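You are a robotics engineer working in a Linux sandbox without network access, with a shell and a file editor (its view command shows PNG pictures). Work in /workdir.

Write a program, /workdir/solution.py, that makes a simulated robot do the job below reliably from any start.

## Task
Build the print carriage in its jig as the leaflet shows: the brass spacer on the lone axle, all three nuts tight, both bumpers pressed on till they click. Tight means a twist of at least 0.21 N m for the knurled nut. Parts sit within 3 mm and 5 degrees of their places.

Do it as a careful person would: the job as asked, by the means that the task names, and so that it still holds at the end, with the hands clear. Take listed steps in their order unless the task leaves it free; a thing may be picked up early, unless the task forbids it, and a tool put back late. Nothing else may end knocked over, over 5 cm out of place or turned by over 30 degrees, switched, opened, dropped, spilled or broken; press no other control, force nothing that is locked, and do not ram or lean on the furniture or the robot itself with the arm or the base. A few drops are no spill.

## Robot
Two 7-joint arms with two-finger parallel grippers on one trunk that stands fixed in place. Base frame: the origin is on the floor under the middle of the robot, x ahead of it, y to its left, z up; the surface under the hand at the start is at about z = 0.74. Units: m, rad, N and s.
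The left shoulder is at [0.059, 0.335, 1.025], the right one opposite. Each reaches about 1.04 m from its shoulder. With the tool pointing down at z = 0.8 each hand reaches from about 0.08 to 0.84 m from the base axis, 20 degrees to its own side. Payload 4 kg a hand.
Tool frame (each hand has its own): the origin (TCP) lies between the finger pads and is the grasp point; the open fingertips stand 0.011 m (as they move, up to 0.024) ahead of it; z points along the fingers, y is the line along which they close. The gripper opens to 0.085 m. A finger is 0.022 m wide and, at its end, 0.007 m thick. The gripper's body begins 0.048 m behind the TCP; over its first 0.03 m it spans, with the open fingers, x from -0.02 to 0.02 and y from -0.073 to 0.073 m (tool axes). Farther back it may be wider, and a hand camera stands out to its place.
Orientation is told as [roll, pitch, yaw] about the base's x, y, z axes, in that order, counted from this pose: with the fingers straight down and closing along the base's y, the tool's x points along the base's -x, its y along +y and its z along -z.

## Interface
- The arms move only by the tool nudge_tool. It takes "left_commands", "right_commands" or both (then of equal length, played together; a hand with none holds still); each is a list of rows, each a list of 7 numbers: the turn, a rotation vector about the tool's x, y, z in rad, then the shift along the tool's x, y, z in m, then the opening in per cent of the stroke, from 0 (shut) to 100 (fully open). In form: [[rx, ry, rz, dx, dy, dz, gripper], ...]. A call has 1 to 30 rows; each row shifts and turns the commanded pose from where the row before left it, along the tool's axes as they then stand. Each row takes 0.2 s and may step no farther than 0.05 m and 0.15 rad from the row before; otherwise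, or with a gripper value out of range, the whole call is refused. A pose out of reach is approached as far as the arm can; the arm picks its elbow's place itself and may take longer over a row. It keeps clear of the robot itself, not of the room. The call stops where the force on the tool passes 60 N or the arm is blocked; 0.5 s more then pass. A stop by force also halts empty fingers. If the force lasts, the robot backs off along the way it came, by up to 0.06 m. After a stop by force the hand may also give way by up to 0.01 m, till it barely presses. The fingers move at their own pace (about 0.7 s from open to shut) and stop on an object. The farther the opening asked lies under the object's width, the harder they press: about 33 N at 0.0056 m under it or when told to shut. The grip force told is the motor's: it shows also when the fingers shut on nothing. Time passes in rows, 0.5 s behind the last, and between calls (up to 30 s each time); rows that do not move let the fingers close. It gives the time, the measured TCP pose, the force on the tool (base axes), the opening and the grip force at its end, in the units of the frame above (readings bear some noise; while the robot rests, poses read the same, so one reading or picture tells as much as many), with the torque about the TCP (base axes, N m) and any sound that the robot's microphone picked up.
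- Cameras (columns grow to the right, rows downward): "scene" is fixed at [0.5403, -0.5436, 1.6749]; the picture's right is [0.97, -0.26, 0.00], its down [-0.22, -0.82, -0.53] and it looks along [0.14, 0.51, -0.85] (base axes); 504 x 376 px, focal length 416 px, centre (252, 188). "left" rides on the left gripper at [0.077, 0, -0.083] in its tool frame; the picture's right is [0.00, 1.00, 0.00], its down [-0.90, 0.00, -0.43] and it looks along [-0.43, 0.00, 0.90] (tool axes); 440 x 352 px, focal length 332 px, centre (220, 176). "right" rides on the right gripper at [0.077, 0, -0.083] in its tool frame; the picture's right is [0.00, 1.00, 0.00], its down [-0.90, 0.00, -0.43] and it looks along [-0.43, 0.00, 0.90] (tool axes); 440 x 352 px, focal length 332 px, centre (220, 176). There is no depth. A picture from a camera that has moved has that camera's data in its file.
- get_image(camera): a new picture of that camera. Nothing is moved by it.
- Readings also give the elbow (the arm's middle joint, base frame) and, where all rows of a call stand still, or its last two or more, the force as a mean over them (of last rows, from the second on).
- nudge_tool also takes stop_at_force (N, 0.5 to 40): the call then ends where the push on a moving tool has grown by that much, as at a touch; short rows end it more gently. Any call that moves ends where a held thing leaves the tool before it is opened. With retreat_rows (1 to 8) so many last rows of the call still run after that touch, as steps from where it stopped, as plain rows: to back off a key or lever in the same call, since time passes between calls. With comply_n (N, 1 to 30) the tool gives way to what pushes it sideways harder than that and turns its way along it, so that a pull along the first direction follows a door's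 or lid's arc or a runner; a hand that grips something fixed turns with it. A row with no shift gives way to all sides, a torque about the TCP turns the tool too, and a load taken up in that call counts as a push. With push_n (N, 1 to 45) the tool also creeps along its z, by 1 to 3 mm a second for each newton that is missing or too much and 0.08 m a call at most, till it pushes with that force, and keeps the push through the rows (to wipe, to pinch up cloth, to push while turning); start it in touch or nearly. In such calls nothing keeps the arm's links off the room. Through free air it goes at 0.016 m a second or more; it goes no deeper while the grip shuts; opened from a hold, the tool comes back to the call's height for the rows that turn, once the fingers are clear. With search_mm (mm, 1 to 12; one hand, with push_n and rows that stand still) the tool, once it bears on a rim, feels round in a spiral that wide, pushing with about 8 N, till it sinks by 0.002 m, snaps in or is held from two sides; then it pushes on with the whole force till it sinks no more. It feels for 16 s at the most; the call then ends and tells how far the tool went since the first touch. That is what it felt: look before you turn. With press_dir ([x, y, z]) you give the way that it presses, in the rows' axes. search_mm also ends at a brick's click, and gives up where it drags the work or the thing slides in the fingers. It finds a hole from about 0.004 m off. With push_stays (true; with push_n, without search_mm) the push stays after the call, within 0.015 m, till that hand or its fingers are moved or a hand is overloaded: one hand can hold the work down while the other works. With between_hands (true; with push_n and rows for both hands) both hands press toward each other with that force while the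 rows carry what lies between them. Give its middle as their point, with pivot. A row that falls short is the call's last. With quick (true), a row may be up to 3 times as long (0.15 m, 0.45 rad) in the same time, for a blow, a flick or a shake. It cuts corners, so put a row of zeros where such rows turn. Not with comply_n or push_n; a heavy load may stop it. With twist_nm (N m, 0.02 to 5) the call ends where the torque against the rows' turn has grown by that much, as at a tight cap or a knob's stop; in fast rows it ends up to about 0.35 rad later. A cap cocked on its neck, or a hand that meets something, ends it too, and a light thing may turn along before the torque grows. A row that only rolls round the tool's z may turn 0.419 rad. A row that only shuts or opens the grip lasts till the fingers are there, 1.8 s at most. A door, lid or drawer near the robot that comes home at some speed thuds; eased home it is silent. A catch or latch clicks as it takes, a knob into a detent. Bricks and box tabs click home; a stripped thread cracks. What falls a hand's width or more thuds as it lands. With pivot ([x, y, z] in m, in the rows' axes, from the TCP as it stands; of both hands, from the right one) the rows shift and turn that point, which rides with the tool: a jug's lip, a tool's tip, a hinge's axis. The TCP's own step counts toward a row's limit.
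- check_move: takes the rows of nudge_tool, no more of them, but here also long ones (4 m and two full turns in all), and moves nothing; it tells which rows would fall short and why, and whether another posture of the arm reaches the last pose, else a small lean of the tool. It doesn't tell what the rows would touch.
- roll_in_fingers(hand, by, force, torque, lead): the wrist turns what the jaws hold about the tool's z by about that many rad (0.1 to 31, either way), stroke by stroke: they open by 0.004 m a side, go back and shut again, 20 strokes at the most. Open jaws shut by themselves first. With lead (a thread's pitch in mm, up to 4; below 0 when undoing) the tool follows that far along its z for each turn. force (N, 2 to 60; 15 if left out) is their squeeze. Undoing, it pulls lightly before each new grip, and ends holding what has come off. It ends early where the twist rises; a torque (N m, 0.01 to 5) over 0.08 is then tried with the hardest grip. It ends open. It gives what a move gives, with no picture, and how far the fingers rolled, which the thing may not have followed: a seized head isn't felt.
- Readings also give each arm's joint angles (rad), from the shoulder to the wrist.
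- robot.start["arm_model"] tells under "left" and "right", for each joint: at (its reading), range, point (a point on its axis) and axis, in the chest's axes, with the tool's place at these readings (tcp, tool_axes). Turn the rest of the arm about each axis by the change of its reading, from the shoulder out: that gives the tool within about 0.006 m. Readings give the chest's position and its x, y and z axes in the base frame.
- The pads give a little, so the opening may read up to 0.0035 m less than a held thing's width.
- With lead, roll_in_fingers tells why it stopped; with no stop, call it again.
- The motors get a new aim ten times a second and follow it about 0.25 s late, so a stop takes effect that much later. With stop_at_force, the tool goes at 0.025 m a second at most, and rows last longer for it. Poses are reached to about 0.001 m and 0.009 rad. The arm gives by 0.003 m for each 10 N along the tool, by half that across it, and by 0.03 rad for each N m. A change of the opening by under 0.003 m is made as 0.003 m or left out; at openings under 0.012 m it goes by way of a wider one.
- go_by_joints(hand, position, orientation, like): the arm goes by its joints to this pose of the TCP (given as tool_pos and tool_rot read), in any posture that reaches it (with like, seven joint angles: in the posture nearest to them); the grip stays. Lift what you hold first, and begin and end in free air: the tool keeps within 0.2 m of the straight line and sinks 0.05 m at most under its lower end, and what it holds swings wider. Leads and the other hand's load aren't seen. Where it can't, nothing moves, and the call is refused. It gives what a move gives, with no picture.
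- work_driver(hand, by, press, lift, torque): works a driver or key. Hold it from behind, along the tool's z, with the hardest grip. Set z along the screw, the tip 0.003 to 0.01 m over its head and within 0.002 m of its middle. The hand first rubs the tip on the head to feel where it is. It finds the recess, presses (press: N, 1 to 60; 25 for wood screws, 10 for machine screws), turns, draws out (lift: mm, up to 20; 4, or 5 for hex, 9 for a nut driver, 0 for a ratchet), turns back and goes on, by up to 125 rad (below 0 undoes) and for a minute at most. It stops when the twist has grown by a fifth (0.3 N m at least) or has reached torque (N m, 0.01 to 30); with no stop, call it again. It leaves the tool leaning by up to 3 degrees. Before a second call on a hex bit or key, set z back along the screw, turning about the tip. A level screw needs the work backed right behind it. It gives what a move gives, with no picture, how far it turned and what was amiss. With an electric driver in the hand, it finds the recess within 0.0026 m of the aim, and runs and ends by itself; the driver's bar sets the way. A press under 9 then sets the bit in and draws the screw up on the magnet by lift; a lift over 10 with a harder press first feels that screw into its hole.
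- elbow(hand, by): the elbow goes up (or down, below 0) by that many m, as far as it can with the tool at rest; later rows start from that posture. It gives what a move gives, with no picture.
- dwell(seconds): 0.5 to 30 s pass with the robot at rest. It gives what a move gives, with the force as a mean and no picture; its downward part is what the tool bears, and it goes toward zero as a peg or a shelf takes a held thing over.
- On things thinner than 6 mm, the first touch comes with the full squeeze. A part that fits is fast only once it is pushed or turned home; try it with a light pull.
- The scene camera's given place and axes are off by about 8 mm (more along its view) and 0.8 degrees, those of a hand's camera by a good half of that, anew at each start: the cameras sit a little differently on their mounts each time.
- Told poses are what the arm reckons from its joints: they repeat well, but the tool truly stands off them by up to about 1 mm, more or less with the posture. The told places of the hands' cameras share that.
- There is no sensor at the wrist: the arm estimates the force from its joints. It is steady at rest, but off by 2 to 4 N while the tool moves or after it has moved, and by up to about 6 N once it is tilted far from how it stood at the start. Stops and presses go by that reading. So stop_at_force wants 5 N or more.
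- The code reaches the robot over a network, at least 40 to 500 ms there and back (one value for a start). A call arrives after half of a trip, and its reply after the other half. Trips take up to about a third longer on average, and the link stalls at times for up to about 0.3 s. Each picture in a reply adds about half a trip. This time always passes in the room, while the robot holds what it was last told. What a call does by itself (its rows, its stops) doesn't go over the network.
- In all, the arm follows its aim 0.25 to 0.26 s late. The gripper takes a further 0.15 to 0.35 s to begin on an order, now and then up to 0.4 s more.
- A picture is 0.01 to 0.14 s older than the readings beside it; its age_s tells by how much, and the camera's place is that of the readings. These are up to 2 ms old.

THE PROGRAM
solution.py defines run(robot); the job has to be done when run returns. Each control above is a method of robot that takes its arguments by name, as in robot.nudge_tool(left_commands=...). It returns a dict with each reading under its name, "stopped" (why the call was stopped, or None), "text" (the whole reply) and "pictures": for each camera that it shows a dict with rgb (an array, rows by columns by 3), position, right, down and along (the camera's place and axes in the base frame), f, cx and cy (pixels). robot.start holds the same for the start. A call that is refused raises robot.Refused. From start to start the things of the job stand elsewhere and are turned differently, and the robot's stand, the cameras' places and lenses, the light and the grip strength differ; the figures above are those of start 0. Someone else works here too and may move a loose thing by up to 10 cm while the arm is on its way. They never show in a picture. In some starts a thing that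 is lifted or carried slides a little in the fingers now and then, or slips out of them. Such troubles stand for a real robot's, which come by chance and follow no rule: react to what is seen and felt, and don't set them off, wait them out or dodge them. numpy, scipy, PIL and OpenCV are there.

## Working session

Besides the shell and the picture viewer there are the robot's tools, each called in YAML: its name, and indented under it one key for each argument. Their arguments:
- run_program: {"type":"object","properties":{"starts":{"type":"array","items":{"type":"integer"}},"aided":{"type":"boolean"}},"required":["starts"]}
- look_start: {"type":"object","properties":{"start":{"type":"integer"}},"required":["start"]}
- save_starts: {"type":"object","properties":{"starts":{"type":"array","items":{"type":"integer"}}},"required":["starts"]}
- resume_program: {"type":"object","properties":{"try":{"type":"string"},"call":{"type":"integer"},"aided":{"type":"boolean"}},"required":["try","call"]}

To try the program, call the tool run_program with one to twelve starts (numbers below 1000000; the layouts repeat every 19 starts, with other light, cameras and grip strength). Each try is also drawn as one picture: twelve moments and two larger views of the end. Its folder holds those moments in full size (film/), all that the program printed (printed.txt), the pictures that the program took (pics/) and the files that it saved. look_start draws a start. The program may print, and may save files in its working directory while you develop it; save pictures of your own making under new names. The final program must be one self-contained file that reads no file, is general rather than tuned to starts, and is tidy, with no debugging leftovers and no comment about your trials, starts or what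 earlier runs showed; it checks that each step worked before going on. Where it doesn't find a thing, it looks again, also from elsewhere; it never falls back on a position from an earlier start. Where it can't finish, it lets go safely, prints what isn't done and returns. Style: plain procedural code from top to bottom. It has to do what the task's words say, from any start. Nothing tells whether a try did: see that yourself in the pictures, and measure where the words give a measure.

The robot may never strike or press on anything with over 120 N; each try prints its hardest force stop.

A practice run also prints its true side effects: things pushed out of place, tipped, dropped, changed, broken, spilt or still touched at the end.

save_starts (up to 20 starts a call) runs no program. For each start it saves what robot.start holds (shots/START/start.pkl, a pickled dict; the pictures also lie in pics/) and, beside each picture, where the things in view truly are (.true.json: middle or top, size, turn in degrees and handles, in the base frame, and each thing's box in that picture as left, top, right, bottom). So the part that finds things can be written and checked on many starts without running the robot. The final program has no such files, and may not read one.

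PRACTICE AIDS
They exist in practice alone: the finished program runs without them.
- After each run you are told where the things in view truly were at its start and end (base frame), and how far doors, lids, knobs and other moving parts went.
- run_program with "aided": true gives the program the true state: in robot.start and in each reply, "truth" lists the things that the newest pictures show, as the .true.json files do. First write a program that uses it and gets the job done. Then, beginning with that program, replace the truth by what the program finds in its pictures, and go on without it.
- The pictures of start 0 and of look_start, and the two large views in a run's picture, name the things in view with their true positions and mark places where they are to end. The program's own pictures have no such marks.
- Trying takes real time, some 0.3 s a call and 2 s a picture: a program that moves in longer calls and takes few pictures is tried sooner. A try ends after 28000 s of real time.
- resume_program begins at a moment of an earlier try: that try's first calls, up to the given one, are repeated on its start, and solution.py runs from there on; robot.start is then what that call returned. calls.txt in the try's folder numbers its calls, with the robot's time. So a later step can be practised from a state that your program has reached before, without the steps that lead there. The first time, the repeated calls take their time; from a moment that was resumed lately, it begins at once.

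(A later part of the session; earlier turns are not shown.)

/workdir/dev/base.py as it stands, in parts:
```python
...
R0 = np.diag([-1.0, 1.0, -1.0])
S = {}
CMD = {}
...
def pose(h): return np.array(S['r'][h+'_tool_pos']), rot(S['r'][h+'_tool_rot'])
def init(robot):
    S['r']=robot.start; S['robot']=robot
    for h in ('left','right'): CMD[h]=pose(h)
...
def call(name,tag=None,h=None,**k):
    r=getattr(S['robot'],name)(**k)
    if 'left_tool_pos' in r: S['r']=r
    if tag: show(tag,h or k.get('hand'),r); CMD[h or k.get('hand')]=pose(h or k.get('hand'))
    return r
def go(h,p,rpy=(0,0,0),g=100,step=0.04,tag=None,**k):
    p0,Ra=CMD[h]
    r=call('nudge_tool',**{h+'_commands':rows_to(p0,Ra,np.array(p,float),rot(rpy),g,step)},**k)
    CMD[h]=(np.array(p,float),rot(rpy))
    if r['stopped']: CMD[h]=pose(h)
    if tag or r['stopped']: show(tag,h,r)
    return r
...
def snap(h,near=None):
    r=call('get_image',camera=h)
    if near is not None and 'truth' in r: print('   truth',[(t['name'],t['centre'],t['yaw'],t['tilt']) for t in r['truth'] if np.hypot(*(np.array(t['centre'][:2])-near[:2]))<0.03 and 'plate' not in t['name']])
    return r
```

View /workdir/dev/a.png

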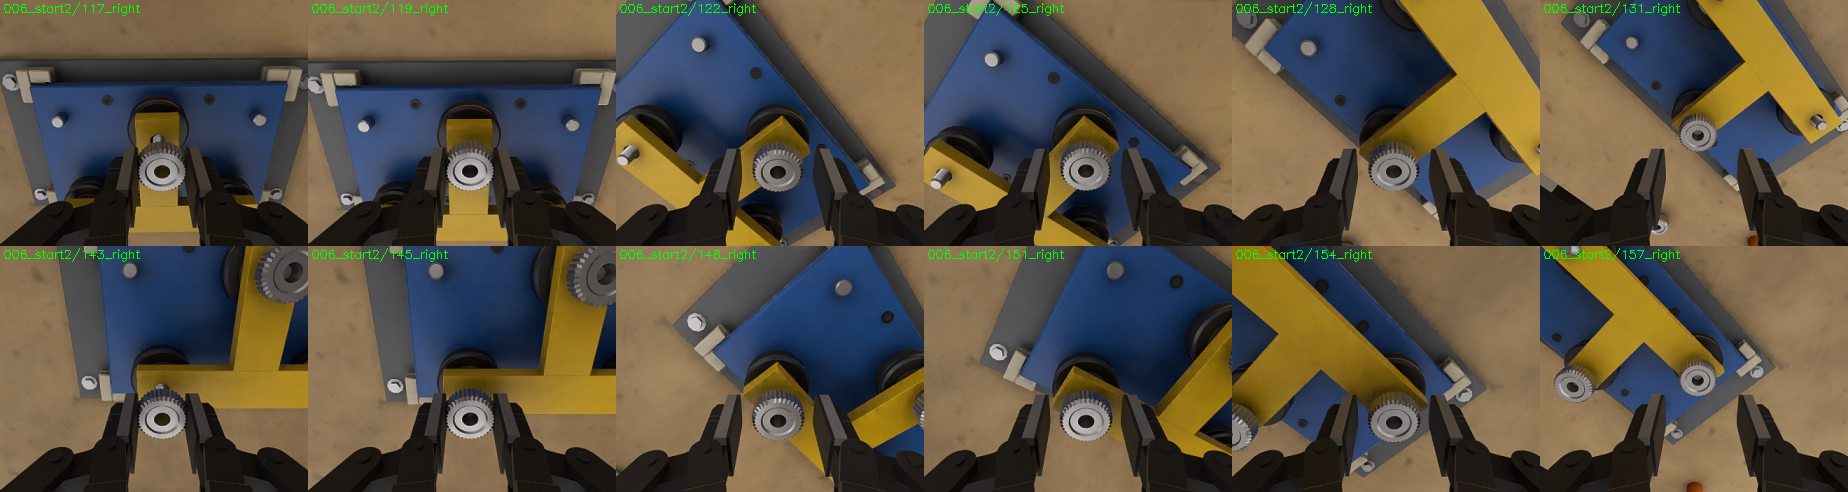

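```bash
cd /workdir
tail -12 runs/006_start2/calls.txt; ls -l --time-style=full-iso runs/006_start2/solution.py runs/006_start2/film.png solution.py
cat dev/base.py > solution.py; cat >> solution.py <<'E'
def nd(h,rows,tag='',**k):
    r=call('nudge_tool',**{h+'_commands':rows},**k)
    print(tag,'yaw',r[h+'_tool_rot'][2],'j7',r[h+'_joint angles'][6],'M',r[h+'_moment'][2],r[h+'_width'],r[h+'_grip_force'],r['stopped'],r.get('heard'))
    return r
def run(robot):
    init(robot)
    h='right'; a=np.array([.524,.0222])
    call('go_by_joints',tag='gbj',hand=h,position=[*a,.88],orientation=[0,0,0.5],like=[0.117, 0.969, -1.211, 1.316, 0.894, 1.435, 1.869])
    for i in range(4): nd(h,[[0,0,0.05,0,0,0,50]],'free+')
    for i in range(4): nd(h,[[0,0,-0.05,0,0,0,50]],'free-')
    go(h,[*a,.8335],(0,0,.5),g=50,step=0.01)
    nd(h,[[0]*6+[0]],'close'); snap(h,a)
    for i in range(22):
        r=nd(h,[[0,0,0.025 if i<14 else 0.1,0,0,0,0]],'turn')
        if i%4==3: snap(h,a)
    snap(h,a)
    for i in range(14):
        r=nd(h,[[0,0,-0.04,0,0,0,0]],'back')
        if i%4==3: snap(h,a)
    snap(h,a)
    for t in (0.3,0.4,0.5,0.7):
        r=call('roll_in_fingers',tag='roll %s'%t,hand=h,by=6,lead=1.25,torque=t); snap(h,a)
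    print('\n'*3000)
E
```

```text
116 435.0 s get_image
117 437.0 s nudge_tool
118 437.4 s get_image
119 504.8 s roll_in_fingers
120 505.1 s get_image
121 566.9 s roll_in_fingers
122 567.2 s get_image
123 621.1 s roll_in_fingers
124 621.4 s get_image
125 622.6 s nudge_tool
126 624.0 s nudge_tool
127 624.3 s get_image
-rw-r--r-- 1 agent agent 1299088 1970-01-01 00:00:00.000000000 +0000 runs/006_start2/film.png
-rw-r--r-- 1 agent agent    3787 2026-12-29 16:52:42.005524208 +0000 runs/006_start2/solution.py
-rw-r--r-- 1 agent agent    3787 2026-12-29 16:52:20.826702570 +0000 solution.py
```

resume_program:
  try: "006_start2"
  call: 127
  aided: true

```text
start 2: the program ran to its end; ended at 776 s after 66 calls; force stops 0; side effects: none; picture: runs/007_start2/film.png
truly, at the start (base frame, m): round wheel spacer middle [0.293, 0.2, 0.746], turned -144.0 degrees; guide wheel middle [0.618, 0.315, 0.747], turned 17.0 degrees; round wheel spacer middle [0.403, 0.347, 0.746], turned -66.0 degrees; guide wheel middle [0.32, 0.068, 0.747], turned -80.0 degrees; hex wheel spacer middle [0.369, 0.297, 0.746], turned 107.0 degrees; guide wheel middle [0.461, 0.253, 0.747], turned 140.0 degrees; wheel yoke middle [0.61, -0.16, 0.745], turned 75.0 degrees; knurled nut middle [0.64, -0.018, 0.749], turned 102.0 degrees; knurled nut middle [0.307, -0.01, 0.749], turned -16.0 degrees; knurled nut middle [0.343, -0.184, 0.749], turned -27.0 degrees; end bumper middle [0.407, -0.28, 0.75], turned -56.0 degrees; end bumper middle [0.375, -0.132, 0.75], turned 0.0 degrees; carriage plate middle [0.49, 0.08, 0.783], turned -90.0 degrees
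truly, at the end (base frame, m): guide wheel middle [0.454, 0.081, 0.783], turned 24.0 degrees; guide wheel middle [0.524, 0.138, 0.783], turned -80.0 degrees; hex wheel spacer middle [0.454, 0.081, 0.77], turned 120.0 degrees; guide wheel middle [0.524, 0.022, 0.783], turned 139.0 degrees; wheel yoke middle [0.489, 0.08, 0.8], turned -90.0 degrees; knurled nut middle [0.454, 0.08, 0.814], turned 93.0 degrees; knurled nut middle [0.524, 0.022, 0.814], turned -34.0 degrees; knurled nut middle [0.343, -0.184, 0.749], turned -27.0 degrees; end bumper middle [0.407, -0.28, 0.75], turned -56.0 degrees; end bumper middle [0.375, -0.132, 0.75], turned 0.0 degrees; carriage plate middle [0.49, 0.08, 0.783], turned -90.0 degrees; leaflet middle [0.837, 0.058, 0.873], turned -86.0 degrees
```

```bash
cd /workdir; R=$(ls -d runs/* | tail -1); grep . $R/printed.txt | sed "s/truth.*knurled/   nut/" | cut -c1-320
```

```text
gbj right [0.5241, 0.022, 0.8796] [0.003, 0.002, 0.497] F [1.5, 0.1, -0.5] [-0.2, 0.25, -0.01] w 0.0411 0.0 632.0 []
free+ yaw 0.454 j7 2.316 M 0.04 0.0411 0.0 None None
free+ yaw 0.405 j7 2.269 M 0.06 0.0411 0.1 None None
free+ yaw 0.353 j7 2.222 M 0.11 0.0411 0.2 None None
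free+ yaw 0.304 j7 2.176 M 0.06 0.0411 0.0 None None
free- yaw 0.345 j7 2.217 M 0.07 0.0411 0.0 None None
free- yaw 0.403 j7 2.265 M 0.05 0.0411 0.1 None None
free- yaw 0.449 j7 2.307 M -0.07 0.0411 0.1 None None
free- yaw 0.499 j7 2.356 M -0.07 0.0411 0.1 None None
close yaw 0.505 j7 2.328 M 0.02 0.0281 30.9 None None
      nut nut', [0.524, 0.022, 0.814], -28.0, 0)]
turn yaw 0.484 j7 2.307 M 0.15 0.0281 30.5 None None
turn yaw 0.459 j7 2.285 M 0.14 0.0278 30.6 None None
turn yaw 0.435 j7 2.262 M 0.05 0.0278 31.0 None None
turn yaw 0.406 j7 2.231 M 0.17 0.0278 30.8 None None
      nut nut', [0.524, 0.022, 0.814], -28.0, 0)]
turn yaw 0.382 j7 2.21 M 0.08 0.0278 30.7 None None
turn yaw 0.354 j7 2.182 M 0.17 0.0274 30.5 None None
turn yaw 0.33 j7 2.162 M 0.2 0.0274 30.8 None None
turn yaw 0.309 j7 2.143 M 0.28 0.0274 30.8 None None
      nut nut', [0.524, 0.022, 0.814], -28.0, 0)]
turn yaw 0.29 j7 2.122 M 0.35 0.0274 30.9 None None
turn yaw 0.26 j7 2.096 M 0.41 0.0274 30.9 None None
turn yaw 0.244 j7 2.08 M 0.47 0.0274 30.7 None None
turn yaw 0.218 j7 2.056 M 0.42 0.0274 30.6 None None
      nut nut', [0.524, 0.022, 0.814], -29.0, 0)]
turn yaw 0.19 j7 2.03 M 0.52 0.0278 30.9 None None
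turn yaw 0.162 j7 2.004 M 0.51 0.0278 30.4 None None
turn yaw 0.061 j7 1.904 M 0.29 0.0281 30.6 None None
turn yaw -0.038 j7 1.805 M 0.18 0.0281 31.0 None None
      nut nut', [0.524, 0.022, 0.814], -30.0, 0)]
turn yaw -0.145 j7 1.709 M 0.13 0.0278 31.3 None None
turn yaw -0.241 j7 1.621 M 0.19 0.0274 31.6 None None
turn yaw -0.331 j7 1.534 M 0.43 0.0278 30.3 None None
turn yaw -0.436 j7 1.433 M 0.34 0.0281 31.0 None None
      nut nut', [0.524, 0.022, 0.814], -31.0, 0)]
turn yaw -0.54 j7 1.342 M 0.39 0.0281 30.7 None None
turn yaw -0.642 j7 1.237 M 0.14 0.0278 30.2 None None
      nut nut', [0.524, 0.022, 0.814], -31.0, 0)]
back yaw -0.618 j7 1.262 M -0.32 0.0281 30.8 None None
back yaw -0.574 j7 1.304 M -0.2 0.0281 30.5 None None
back yaw -0.534 j7 1.34 M -0.21 0.0281 30.6 None None
back yaw -0.492 j7 1.381 M -0.21 0.0281 30.4 None None
      nut nut', [0.524, 0.022, 0.814], -30.0, 0)]
back yaw -0.454 j7 1.417 M -0.27 0.0281 30.7 None None
back yaw -0.415 j7 1.454 M -0.2 0.0281 31.0 None None
back yaw -0.37 j7 1.497 M -0.19 0.0278 31.2 None None
back yaw -0.335 j7 1.531 M -0.12 0.0278 31.0 None None
      nut nut', [0.524, 0.022, 0.814], -29.0, 0)]
back yaw -0.288 j7 1.576 M 0.05 0.0274 30.9 None None
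back yaw -0.257 j7 1.607 M -0.23 0.0274 30.6 None None
back yaw -0.218 j7 1.641 M -0.32 0.0274 31.2 None None
back yaw -0.176 j7 1.681 M -0.31 0.0274 30.7 None None
      nut nut', [0.524, 0.022, 0.814], -27.0, 0)]
back yaw -0.138 j7 1.714 M -0.42 0.0274 30.3 None None
back yaw -0.096 j7 1.754 M -0.36 0.0274 30.5 None None
      nut nut', [0.524, 0.022, 0.814], -23.0, 0)]
roll 0.3 right [0.5246, 0.022, 0.8332] [0.009, -0.007, -0.152] F [2.4, -2.0, 0.0] [0.14, 0.28, -0.02] w 0.0411 0.0 696.2 ['fingers rolled: 0.035', 'strokes: 2', 'stopped: the twist at the wrist rose to the torque asked for']
      nut nut', [0.524, 0.022, 0.814], -24.0, 0)]
roll 0.4 right [0.5247, 0.0219, 0.833] [0.005, -0.007, -0.286] F [2.2, -0.5, 0.6] [-0.02, 0.39, 0.04] w 0.0411 0.0 708.9 ['fingers rolled: 0.14', 'strokes: 2', 'stopped: the twist at the wrist rose to the torque asked for']
      nut nut', [0.524, 0.022, 0.814], -29.0, 0)]
roll 0.5 right [0.5228, 0.0224, 0.8311] [-0.002, 0.003, -3.124] F [1.9, 0.3, 0.6] [-0.22, 0.33, 0.0] w 0.0414 0.1 743.0 ['fingers rolled: 6.004', 'strokes: 4']
      nut nut', [0.524, 0.022, 0.814], -33.0, 0)]
roll 0.7 right [0.5231, 0.0221, 0.8308] [-0.002, 0.002, 2.103] F [1.7, 0.8, 0.8] [-0.17, 0.35, -0.03] w 0.0414 0.1 775.5 ['fingers rolled: 3.63', 'strokes: 4', 'stopped: it turns too hard, or the strokes slip, at about 0.61 N m']
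      nut nut', [0.524, 0.022, 0.814], -34.0, 0)]
```

```bash
cd /workdir
cat dev/base.py > solution.py; cat >> solution.py <<'E'
LOG=[]
def shot(h,tag):
    r=call('get_image',camera=h)
    LOG.append(dict(tag=tag,hand=h,pic=r['pictures'][h],pos=S['r'][h+'_tool_pos'],rot=S['r'][h+'_tool_rot'],width=S['r'][h+'_width'],truth=r.get('truth')))
def both(pl,pr):
    a=CMD['left'];b=CMD['right']
    n=int(np.ceil(max(np.linalg.norm(a[0]-pl),np.linalg.norm(b[0]-pr))/0.045))
    rows=lambda c,p:[[*map(float,Rot.from_matrix(c[1].T@R0).as_rotvec()/n),*map(float,c[1].T@(p-c[0])/n),100]]*n
    call('nudge_tool',left_commands=rows(a,np.array(pl)),right_commands=rows(b,np.array(pr)))
    CMD['left']=pose('left');CMD['right']=pose('right')
    print(np.round(pose('left')[0]-pl,4),np.round(pose('right')[0]-pr,4),S['r']['left_joint angles'],S['r']['right_joint angles'])
def run(robot):
    init(robot)
    T=robot.start['truth']
    C=np.array([t for t in T if t['name']=='carriage plate'][0]['centre'][:2])
    for dx,yl,yr in ((-.19,.13,-.38),(-.19,.38,-.13),(.05,.38,-.13),(.05,.13,-.38)):
        x=min(C[0]+dx,0.68)
        both([x,C[1]+yl,.97],[x,C[1]+yr,.97]); shot('left','survey'); shot('right','survey')
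    for h,s in (('left',1),('right',-1)):
        sh=np.array([.06,.33*s]); d=C-sh; L=np.linalg.norm(d); P=sh+d*min(L-.01,.68)/L
        for yaw,z in ((0,.87),(0,.93),(1.3*s,.9),(2.6*s,.9)):
            go(h,[*P,z],(0,0,yaw),tag='cal'); shot(h,'cal')
        go(h,[*P,.9],(0,0,0))
        for t in T:
            q=np.array(t['centre'][:2])
            if t['name'] in ('carriage plate','leaflet','cam roller') or (q[1]-C[1])*s<0.08 or np.linalg.norm(q-sh)>.7: continue
            if t['name']=='guide wheel' and any(l['tag']=='guide wheel' for l in LOG): continue
            go(h,[*q,.86 if t['name']=='wheel yoke' else .845]); shot(h,t['name'])
        go(h,[.4,.45*s,.95])
    pickle.dump(dict(log=LOG,truth=T),open('log.pkl','wb'))
    print('\n'*3000)
E
```

```text
(no output)
```

run_program:
  starts: [9,12,5,8]
  aided: true

```text
start 9: the program ran to its end; ended at 56 s after 46 calls; force stops 0; side effects: none; picture: runs/008_start9/film.png
truly, at the start (base frame, m): round wheel spacer middle [0.762, 0.27, 0.746], turned 168.0 degrees; guide wheel middle [0.835, 0.182, 0.747], turned 25.0 degrees; round wheel spacer middle [0.668, 0.237, 0.746], turned -84.0 degrees; guide wheel middle [0.581, 0.322, 0.747], turned 132.0 degrees; hex wheel spacer middle [0.56, 0.036, 0.746], turned 106.0 degrees; guide wheel middle [0.545, 0.225, 0.747], turned -102.0 degrees; wheel yoke middle [0.815, -0.2, 0.745], turned 93.0 degrees; knurled nut middle [0.576, -0.109, 0.749], turned 172.0 degrees; knurled nut middle [0.606, -0.158, 0.749], turned -79.0 degrees; knurled nut middle [0.529, -0.248, 0.749], turned -156.0 degrees; end bumper middle [0.543, 0.163, 0.75], turned -154.0 degrees; end bumper middle [0.5, -0.055, 0.75], turned -112.0 degrees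; carriage plate middle [0.69, 0.03, 0.783], turned -90.0 degrees
truly, at the end (base frame, m): round wheel spacer middle [0.762, 0.27, 0.746], turned 168.0 degrees; guide wheel middle [0.835, 0.182, 0.747], turned 25.0 degrees; round wheel spacer middle [0.668, 0.237, 0.746], turned -84.0 degrees; guide wheel middle [0.581, 0.322, 0.747], turned 132.0 degrees; hex wheel spacer middle [0.56, 0.036, 0.746], turned 106.0 degrees; guide wheel middle [0.545, 0.225, 0.747], turned -102.0 degrees; wheel yoke middle [0.815, -0.2, 0.745], turned 93.0 degrees; knurled nut middle [0.576, -0.109, 0.749], turned 172.0 degrees; knurled nut middle [0.606, -0.158, 0.749], turned -79.0 degrees; knurled nut middle [0.529, -0.248, 0.749], turned -156.0 degrees; end bumper middle [0.543, 0.163, 0.75], turned -154.0 degrees; end bumper middle [0.5, -0.055, 0.75], turned -112.0 degrees

start 12: the program ran to its end; ended at 57 s after 46 calls; force stops 0; side effects: none; picture: runs/008_start12/film.png
truly, at the start (base frame, m): round wheel spacer middle [0.677, 0.335, 0.746], turned 165.0 degrees; guide wheel middle [0.506, -0.065, 0.747], turned 124.0 degrees; round wheel spacer middle [0.749, 0.15, 0.746], turned -134.0 degrees; guide wheel middle [0.609, 0.249, 0.747], turned 78.0 degrees; hex wheel spacer middle [0.535, 0.239, 0.746], turned -77.0 degrees; guide wheel middle [0.769, -0.025, 0.747], turned 170.0 degrees; wheel yoke middle [0.917, -0.264, 0.745], turned -64.0 degrees; knurled nut middle [0.748, -0.197, 0.749], turned -55.0 degrees; knurled nut middle [0.563, -0.349, 0.749], turned -174.0 degrees; knurled nut middle [0.493, -0.303, 0.749], turned 13.0 degrees; end bumper middle [0.594, -0.247, 0.75], turned -51.0 degrees; end bumper middle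 [0.647, -0.462, 0.75], turned 116.0 degrees; carriage plate middle [0.64, -0.02, 0.783], turned -90.0 degrees
truly, at the end (base frame, m): round wheel spacer middle [0.677, 0.335, 0.746], turned 165.0 degrees; guide wheel middle [0.506, -0.065, 0.747], turned 124.0 degrees; round wheel spacer middle [0.749, 0.15, 0.746], turned -134.0 degrees; guide wheel middle [0.609, 0.249, 0.747], turned 78.0 degrees; hex wheel spacer middle [0.535, 0.239, 0.746], turned -77.0 degrees; guide wheel middle [0.769, -0.025, 0.747], turned 170.0 degrees; wheel yoke middle [0.917, -0.264, 0.745], turned -64.0 degrees; knurled nut middle [0.748, -0.197, 0.749], turned -55.0 degrees; knurled nut middle [0.563, -0.349, 0.749], turned -174.0 degrees; knurled nut middle [0.493, -0.303, 0.749], turned 13.0 degrees; end bumper middle [0.594, -0.247, 0.75], turned -51.0 degrees; end bumper middle [0.647, -0.462, 0.75], turned 116.0 degrees

start 5: the program ran to its end; ended at 69 s after 48 calls; force stops 0; side effects: none; picture: runs/008_start5/film.png
truly, at the start (base frame, m): round wheel spacer middle [0.281, -0.103, 0.746], turned -55.0 degrees; guide wheel middle [0.638, 0.178, 0.747], turned 7.0 degrees; round wheel spacer middle [0.565, 0.224, 0.746], turned -15.0 degrees; guide wheel middle [0.43, 0.234, 0.747], turned -157.0 degrees; hex wheel spacer middle [0.317, 0.129, 0.746], turned 161.0 degrees; guide wheel middle [0.379, 0.412, 0.747], turned -76.0 degrees; wheel yoke middle [0.356, -0.305, 0.745], turned 14.0 degrees; knurled nut middle [0.638, -0.029, 0.749], turned -104.0 degrees; knurled nut middle [0.327, 0.01, 0.749], turned -50.0 degrees; knurled nut middle [0.381, -0.129, 0.749], turned -135.0 degrees; end bumper middle [0.329, -0.05,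 0.75], turned -64.0 degrees; end bumper middle [0.654, -0.082, 0.75], turned -165.0 degrees; carriage plate middle [0.49, 0.03, 0.783], turned -90.0 degrees; cam roller middle [0.827, -0.485, 0.768], turned -115.0 degrees; leaflet middle [0.787, -0.041, 0.873], turned -92.0 degrees
truly, at the end (base frame, m): round wheel spacer middle [0.281, -0.103, 0.746], turned -55.0 degrees; guide wheel middle [0.43, 0.234, 0.747], turned -157.0 degrees; hex wheel spacer middle [0.317, 0.129, 0.746], turned 161.0 degrees; wheel yoke middle [0.356, -0.305, 0.745], turned 14.0 degrees; knurled nut middle [0.327, 0.01, 0.749], turned -50.0 degrees; knurled nut middle [0.381, -0.129, 0.749], turned -135.0 degrees; end bumper middle [0.329, -0.05, 0.75], turned -64.0 degrees

start 8: the program ran to its end; ended at 66 s after 52 calls; force stops 0; side effects: none; picture: runs/008_start8/film.png
truly, at the start (base frame, m): round wheel spacer middle [0.433, 0.492, 0.746], turned 9.0 degrees; guide wheel middle [0.439, 0.063, 0.747], turned -151.0 degrees; round wheel spacer middle [0.584, 0.486, 0.746], turned 89.0 degrees; guide wheel middle [0.621, 0.346, 0.747], turned -7.0 degrees; hex wheel spacer middle [0.469, 0.415, 0.746], turned 155.0 degrees; guide wheel middle [0.623, 0.426, 0.747], turned 39.0 degrees; wheel yoke middle [0.662, -0.225, 0.745], turned 114.0 degrees; knurled nut middle [0.679, -0.064, 0.749], turned -72.0 degrees; knurled nut middle [0.517, -0.32, 0.749], turned -145.0 degrees; knurled nut middle [0.394, -0.147, 0.749], turned 46.0 degrees; end bumper middle [0.491, 0.225, 0.75], turned -3.0 degrees; end bumper middle [0.584, -0.06, 0.75], turned -120.0 degrees; carriage plate middle [0.59, 0.13, 0.783], turned -90.0 degrees
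truly, at the end (base frame, m): round wheel spacer middle [0.433, 0.492, 0.746], turned 9.0 degrees; guide wheel middle [0.439, 0.063, 0.747], turned -151.0 degrees; round wheel spacer middle [0.584, 0.486, 0.746], turned 89.0 degrees; guide wheel middle [0.621, 0.346, 0.747], turned -7.0 degrees; hex wheel spacer middle [0.469, 0.415, 0.746], turned 155.0 degrees; guide wheel middle [0.623, 0.426, 0.747], turned 39.0 degrees; wheel yoke middle [0.662, -0.225, 0.745], turned 114.0 degrees; knurled nut middle [0.679, -0.064, 0.749], turned -72.0 degrees; knurled nut middle [0.517, -0.32, 0.749], turned -145.0 degrees; knurled nut middle [0.394, -0.147, 0.749], turned 46.0 degrees; end bumper middle [0.491, 0.225, 0.75], turned -3.0 degrees; end bumper middle [0.584, -0.06, 0.75], turned -120.0 degrees; carriage plate middle [0.59, 0.13, 0.783], turned -90.0 degrees; leaflet middle [0.93, 0.063, 0.873], turned -87.0 degrees
```

```bash
cd /workdir; ls runs; grep . runs/008*/printed.txt | cut -c1-200
```

```text
002_start0
003_start0
004_start0
005_start2
006_start2
007_start2
008_start12
008_start5
008_start8
008_start9
runs/008_start12/printed.txt:[-0.0005 -0.0001 -0.0005] [ 0.0002 -0.0002  0.    ] [0.234, 0.433, -0.407, 1.602, 0.185, 1.145, 2.457] [-0.696, 0.37, -0.693, 1.758, 0.257, 1.108, 3.063]
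runs/008_start12/printed.txt:[ 0.0006 -0.0006  0.0001] [ 0.     -0.0005 -0.0017] [-0.435, 0.316, -0.463, 1.778, 0.155, 1.084, 3.061] [-0.096, 0.475, -0.775, 1.653, 0.358, 1.164, 2.372]
runs/008_start12/printed.txt:[-0.0002 -0.0003 -0.0017] [-0.0004  0.0013  0.0016] [-0.215, 0.862, -0.45, 0.845, 0.335, 1.492, 3.023] [0.106, 0.97, -0.639, 0.663, 0.515, 1.607, 2.66]
runs/008_start12/printed.txt:[-0.0006  0.0014 -0.0002] [0.0016 0.0005 0.0001] [0.236, 0.988, -0.422, 0.564, 0.353, 1.634, 2.688] [-0.326, 0.915, -0.651, 0.798, 0.504, 1.55, 3.021]
runs/008_start12/printed.txt:cal left [0.6321, -0.015, 0.8702] [-0.002, 0.0, 0.007] F [-0.3, 0.0, 0.1] [0.05, 0.11, 0.18] w 0.0851 0.1 12.7 []
runs/008_start12/printed.txt:cal left [0.6314, -0.0149, 0.9308] [-0.003, 0.0, 0.005] F [-0.1, 1.5, -0.4] [-0.19, 0.07, 0.04] w 0.0851 0.2 13.8 []
runs/008_start12/printed.txt:cal left [0.6318, -0.0154, 0.9002] [0.0, -0.002, 1.302] F [-0.5, 0.5, 0.9] [-0.02, -0.06, 0.19] w 0.0851 0.1 16.6 []
runs/008_start12/printed.txt:cal left [0.6318, -0.0153, 0.9] [0.002, 0.0, 2.604] F [-0.8, 0.8, 0.6] [-0.1, -0.1, 0.25] w 0.0851 0.1 19.3 []
runs/008_start12/printed.txt:cal right [0.6316, -0.0254, 0.8707] [-0.003, -0.003, 0.002] F [-2.1, -0.1, -1.2] [-0.27, -0.22, 0.25] w 0.0851 0.0 34.1 []
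runs/008_start12/printed.txt:cal right [0.6304, -0.0252, 0.9296] [-0.003, -0.003, 0.002] F [-0.4, -0.6, 0.0] [0.05, 0.14, 0.14] w 0.0851 0.0 36.0 []
runs/008_start12/printed.txt:cal right [0.6305, -0.0244, 0.8995] [0.003, -0.002, -1.298] F [-1.0, -0.5, -0.4] [-0.01, -0.06, 0.08] w 0.0851 0.1 38.8 []
runs/008_start12/printed.txt:cal right [0.6301, -0.0247, 0.9001] [0.0, 0.0, -2.6] F [-0.2, 0.1, -0.1] [-0.05, 0.07, -0.04] w 0.0851 0.1 41.5 []
runs/008_start5/printed.txt:[-0.0004  0.0001 -0.0005] [ 0.      0.0002 -0.0006] [0.063, 0.091, -0.59, 2.051, 0.061, 1.014, 2.459] [-1.571, 0.368, -1.806, 2.168, 0.408, 1.094, 2.695]
runs/008_start5/printed.txt:[0.0002 0.0007 0.0003] [-0.0004 -0.0008  0.0005] [1.189, -0.284, 1.278, 2.182, 0.314, 1.07, 3.065] [-0.152, 0.346, -1.162, 1.936, 0.354, 1.094, 1.984]
runs/008_start5/printed.txt:[0.0005 0.0006 0.0005] [0.0004 0.0014 0.0005] [2.288, -0.752, 1.939, 1.499, 0.709, 1.377, 2.747] [-0.01, 0.77, -0.937, 1.26, 0.602, 1.401, 2.26]
runs/008_start5/printed.txt:[0.0009 0.0014 0.0014] [ 0.0016  0.001  -0.0006] [2.854, -0.756, 2.025, 1.414, 0.677, 1.381, 2.302] [-0.609, 0.686, -1.016, 1.464, 0.588, 1.321, 2.693]
runs/008_start5/printed.txt:cal left [0.4824, 0.0367, 0.8705] [-0.002, 0.0, 0.003] F [0.5, -0.6, -1.3] [0.04, 0.16, 0.13] w 0.0853 0.0 15.3 []
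runs/008_start5/printed.txt:cal left [0.484, 0.036, 0.9108] [-0.001, -0.004, 0.011] F [-0.1, -0.5, -1.2] [-0.07, -0.09, -0.03] w 0.0853 0.0 17.2 []
runs/008_start5/printed.txt:cal left [0.483, 0.0361, 0.8799] [0.0, 0.002, 1.307] F [-1.0, 0.9, 0.0] [-0.18, -0.15, 0.19] w 0.0853 0.1 20.1 []
runs/008_start5/printed.txt:cal left [0.4831, 0.0353, 0.8808] [0.003, 0.002, 2.613] F [-0.2, 2.3, -0.8] [-0.37, -0.02, -0.09] w 0.0853 0.2 22.9 []
runs/008_start5/printed.txt:cal right [0.4819, 0.0213, 0.8699] [0.002, -0.004, 0.002] F [0.2, 0.7, 1.4] [-0.12, 0.04, 0.03] w 0.0853 0.1 40.5 []
runs/008_start5/printed.txt:cal right [0.4815, 0.0227, 0.9284] [0.002, -0.005, 0.002] F [1.0, -0.6, 0.7] [0.16, -0.03, 0.09] w 0.0853 0.1 42.5 []
runs/008_start5/printed.txt:cal right [0.4819, 0.0226, 0.8988] [0.002, -0.002, -1.304] F [-0.5, -0.2, 0.5] [-0.02, -0.26, 0.18] w 0.0853 0.0 45.3 []
runs/008_start5/printed.txt:cal right [0.482, 0.023, 0.8992] [0.003, 0.002, -2.599] F [0.4, -0.2, 0.6] [0.04, -0.04, 0.1] w 0.0853 0.0 48.1 []
runs/008_start8/printed.txt:[-0.0001  0.0004  0.0004] [-0.001   0.0005 -0.0006] [1.0, 0.243, 0.981, 1.946, -0.229, 1.068, -3.063] [-0.37, 0.258, -0.737, 1.901, 0.201, 1.052, 2.693]
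runs/008_start8/printed.txt:[ 0.0002 -0.0009  0.0002] [ 0.0028 -0.0001  0.0015] [0.264, 0.363, 1.009, 1.838, -0.339, 1.127, -2.276] [0.323, 0.56, -0.712, 1.491, 0.372, 1.232, 2.058]
runs/008_start8/printed.txt:[ 0.0002  0.001  -0.0015] [-0.0005 -0.0006  0.0002] [0.019, 0.867, 0.833, 0.948, -0.595, 1.536, -2.515] [0.4, 1.049, -0.592, 0.463, 0.504, 1.698, 2.487]
runs/008_start8/printed.txt:[0.0007 0.0013 0.0006] [-0.0005  0.0017  0.0011] [0.49, 0.81, 0.864, 1.08, -0.592, 1.48, -2.896] [-0.143, 0.801, -0.651, 1.037, 0.454, 1.431, 2.728]
runs/008_start8/printed.txt:cal left [0.5811, 0.1321, 0.8709] [0.0, 0.005, 0.004] F [-1.4, 0.7, -0.7] [-0.18, -0.02, -0.17] w 0.0851 0.0 12.4 []
runs/008_start8/printed.txt:cal left [0.581, 0.1325, 0.9295] [0.0, 0.005, 0.004] F [-1.4, 0.5, 0.0] [-0.06, -0.17, -0.06] w 0.0851 0.1 14.2 []
runs/008_start8/printed.txt:cal left [0.5803, 0.1331, 0.9206] [0.0, 0.004, 0.366] F [-2.0, 0.2, -0.5] [0.24, -0.08, 0.0] w 0.0851 0.0 16.1 []
runs/008_start8/printed.txt:cal left [0.5795, 0.1339, 0.9205] [0.0, 0.005, 0.376] F [-2.2, 0.6, 0.1] [0.2, -0.1, -0.04] w 0.0851 0.1 17.0 []
runs/008_start8/printed.txt:cal right [0.5766, 0.0959, 0.8744] [-0.005, 0.0, -0.002] F [-1.3, 1.9, -0.2] [-0.32, -0.22, -0.02] w 0.0851 0.1 39.8 []
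runs/008_start8/printed.txt:cal right [0.5762, 0.0966, 0.8768] [-0.005, 0.0, -0.002] F [-0.7, 0.8, 0.6] [-0.1, -0.17, -0.04] w 0.0851 0.0 41.6 []
runs/008_start8/printed.txt:cal right [0.5765, 0.0971, 0.8477] [0.002, -0.009, -1.304] F [-0.2, 0.0, -1.1] [0.01, -0.07, -0.1] w 0.0851 0.0 44.2 []
runs/008_start8/printed.txt:cal right [0.5769, 0.0966, 0.8475] [0.002, -0.002, -2.601] F [-0.2, 1.4, -0.2] [-0.21, -0.17, -0.04] w 0.0851 0.1 47.1 []
runs/008_start9/printed.txt:[-0.0003 -0.0004 -0.0005] [ 0.     -0.0006 -0.0004] [0.038, 0.508, -0.515, 1.511, 0.262, 1.194, 2.545] [-0.709, 0.609, -1.068, 1.613, 0.553, 1.253, 2.681]
runs/008_start9/printed.txt:[ 0.0001  0.0006 -0.0004] [ 0.0007  0.0015 -0.0011] [-0.623, 0.482, -0.656, 1.595, 0.309, 1.171, 3.042] [-0.035, 0.7, -0.956, 1.403, 0.572, 1.337, 2.203]
runs/008_start9/printed.txt:[ 0.0002 -0.0008 -0.0009] [-0.0012 -0.0009  0.0005] [-0.353, 0.92, -0.674, 0.801, 0.517, 1.55, 3.03] [0.18, 1.056, -0.822, 0.527, 0.693, 1.7, 2.578]
runs/008_start9/printed.txt:[0.0004 0.0013 0.0006] [0.0016 0.0001 0.0012] [0.08, 0.956, -0.635, 0.696, 0.508, 1.587, 2.672] [-0.318, 0.951, -0.878, 0.826, 0.677, 1.58, 2.859]
runs/008_start9/printed.txt:cal left [0.6733, 0.037, 0.8682] [0.004, -0.002, 0.0] F [0.4, -0.6, -0.3] [0.0, 0.01, 0.14] w 0.0851 0.1 9.6 []
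runs/008_start9/printed.txt:cal left [0.6733, 0.0381, 0.9284] [0.002, -0.002, 0.0] F [0.2, -1.1, 1.3] [0.0, 0.06, 0.27] w 0.0851 0.1 10.7 []
runs/008_start9/printed.txt:cal left [0.6737, 0.0373, 0.8978] [0.003, -0.007, 1.297] F [0.5, -0.7, 2.7] [0.05, 0.2, 0.24] w 0.0851 0.0 14.1 []
runs/008_start9/printed.txt:cal left [0.673, 0.0363, 0.8986] [0.0, -0.005, 2.602] F [0.3, 0.0, 2.0] [-0.01, -0.09, 0.02] w 0.0851 0.0 16.8 []
runs/008_start9/printed.txt:cal right [0.6501, 0.006, 0.8694] [0.002, -0.004, 0.0] F [-2.7, 1.4, 0.0] [-0.13, -0.42, 0.15] w 0.0851 0.1 34.3 []
runs/008_start9/printed.txt:cal right [0.6495, 0.0073, 0.9286] [0.002, -0.002, 0.0] F [-1.2, -0.7, 1.0] [0.17, -0.24, -0.05] w 0.0851 0.0 36.1 []
runs/008_start9/printed.txt:cal right [0.6494, 0.0064, 0.8983] [0.0, 0.0, -1.297] F [-1.5, 0.6, 2.3] [0.0, -0.19, 0.19] w 0.0851 0.0 38.8 []
runs/008_start9/printed.txt:cal right [0.6498, 0.0072, 0.8989] [-0.003, -0.002, -2.599] F [-1.8, 0.5, 0.8] [0.01, -0.45, 0.18] w 0.0851 0.0 41.6 []
```

```bash
cd /workdir
python3 - <<'E'
import pickle,cv2,numpy as np
rows=[]
for s in (9,12,5):
    L=pickle.load(open(f'runs/008_start{s}/log.pkl','rb'))['log']
    print([ (l['tag'][:6],l['hand'][0]) for l in L])
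    c=[l for l in L if l['tag']=='cal']; o=[l for l in L if l['tag'] not in('cal','survey')]
    rows.append(np.hstack([cv2.resize(l['pic']['rgb'],None,fx=.7,fy=.7,interpolation=cv2.INTER_AREA) for l in (c[0],c[2],c[7],L[4],L[7],o[-1])]))
cv2.imwrite('dev/a.png',np.vstack(rows)[:,:,::-1])
im=cv2.imread('runs/002_start0/pics/015_left.png')[::-1,::-1]
cv2.imwrite('dev/b.png',np.hstack([cv2.resize(im[60:170,215:305],None,fx=5,fy=5,interpolation=cv2.INTER_CUBIC),cv2.resize(im[60:170,300:390],None,fx=5,fy=5,interpolation=cv2.INTER_CUBIC)]))
E
```

```text
[('survey', 'l'), ('survey', 'r'), ('survey', 'l'), ('survey', 'r'), ('survey', 'l'), ('survey', 'r'), ('survey', 'l'), ('survey', 'r'), ('cal', 'l'), ('cal', 'l'), ('cal', 'l'), ('cal', 'l'), ('round ', 'l'), ('guide ', 'l'), ('end bu', 'l'), ('cal', 'r'), ('cal', 'r'), ('cal', 'r'), ('cal', 'r'), ('knurle', 'r'), ('knurle', 'r'), ('knurle', 'r'), ('end bu', 'r')]
[('survey', 'l'), ('survey', 'r'), ('survey', 'l'), ('survey', 'r'), ('survey', 'l'), ('survey', 'r'), ('survey', 'l'), ('survey', 'r'), ('cal', 'l'), ('cal', 'l'), ('cal', 'l'), ('cal', 'l'), ('round ', 'l'), ('guide ', 'l'), ('hex wh', 'l'), ('cal', 'r'), ('cal', 'r'), ('cal', 'r'), ('cal', 'r'), ('knurle', 'r'), ('knurle', 'r'), ('end bu', 'r'), ('end bu', 'r')]
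[('survey', 'l'), ('survey', 'r'), ('survey', 'l'), ('survey', 'r'), ('survey', 'l'), ('survey', 'r'), ('survey', 'l'), ('survey', 'r'), ('cal', 'l'), ('cal', 'l'), ('cal', 'l'), ('cal', 'l'), ('guide ', 'l'), ('round ', 'l'), ('hex wh', 'l'), ('cal', 'r'), ('cal', 'r'), ('cal', 'r'), ('cal', 'r'), ('round ', 'r'), ('wheel ', 'r'), ('knurle', 'r'), ('end bu', 'r'), ('end bu', 'r')]
```

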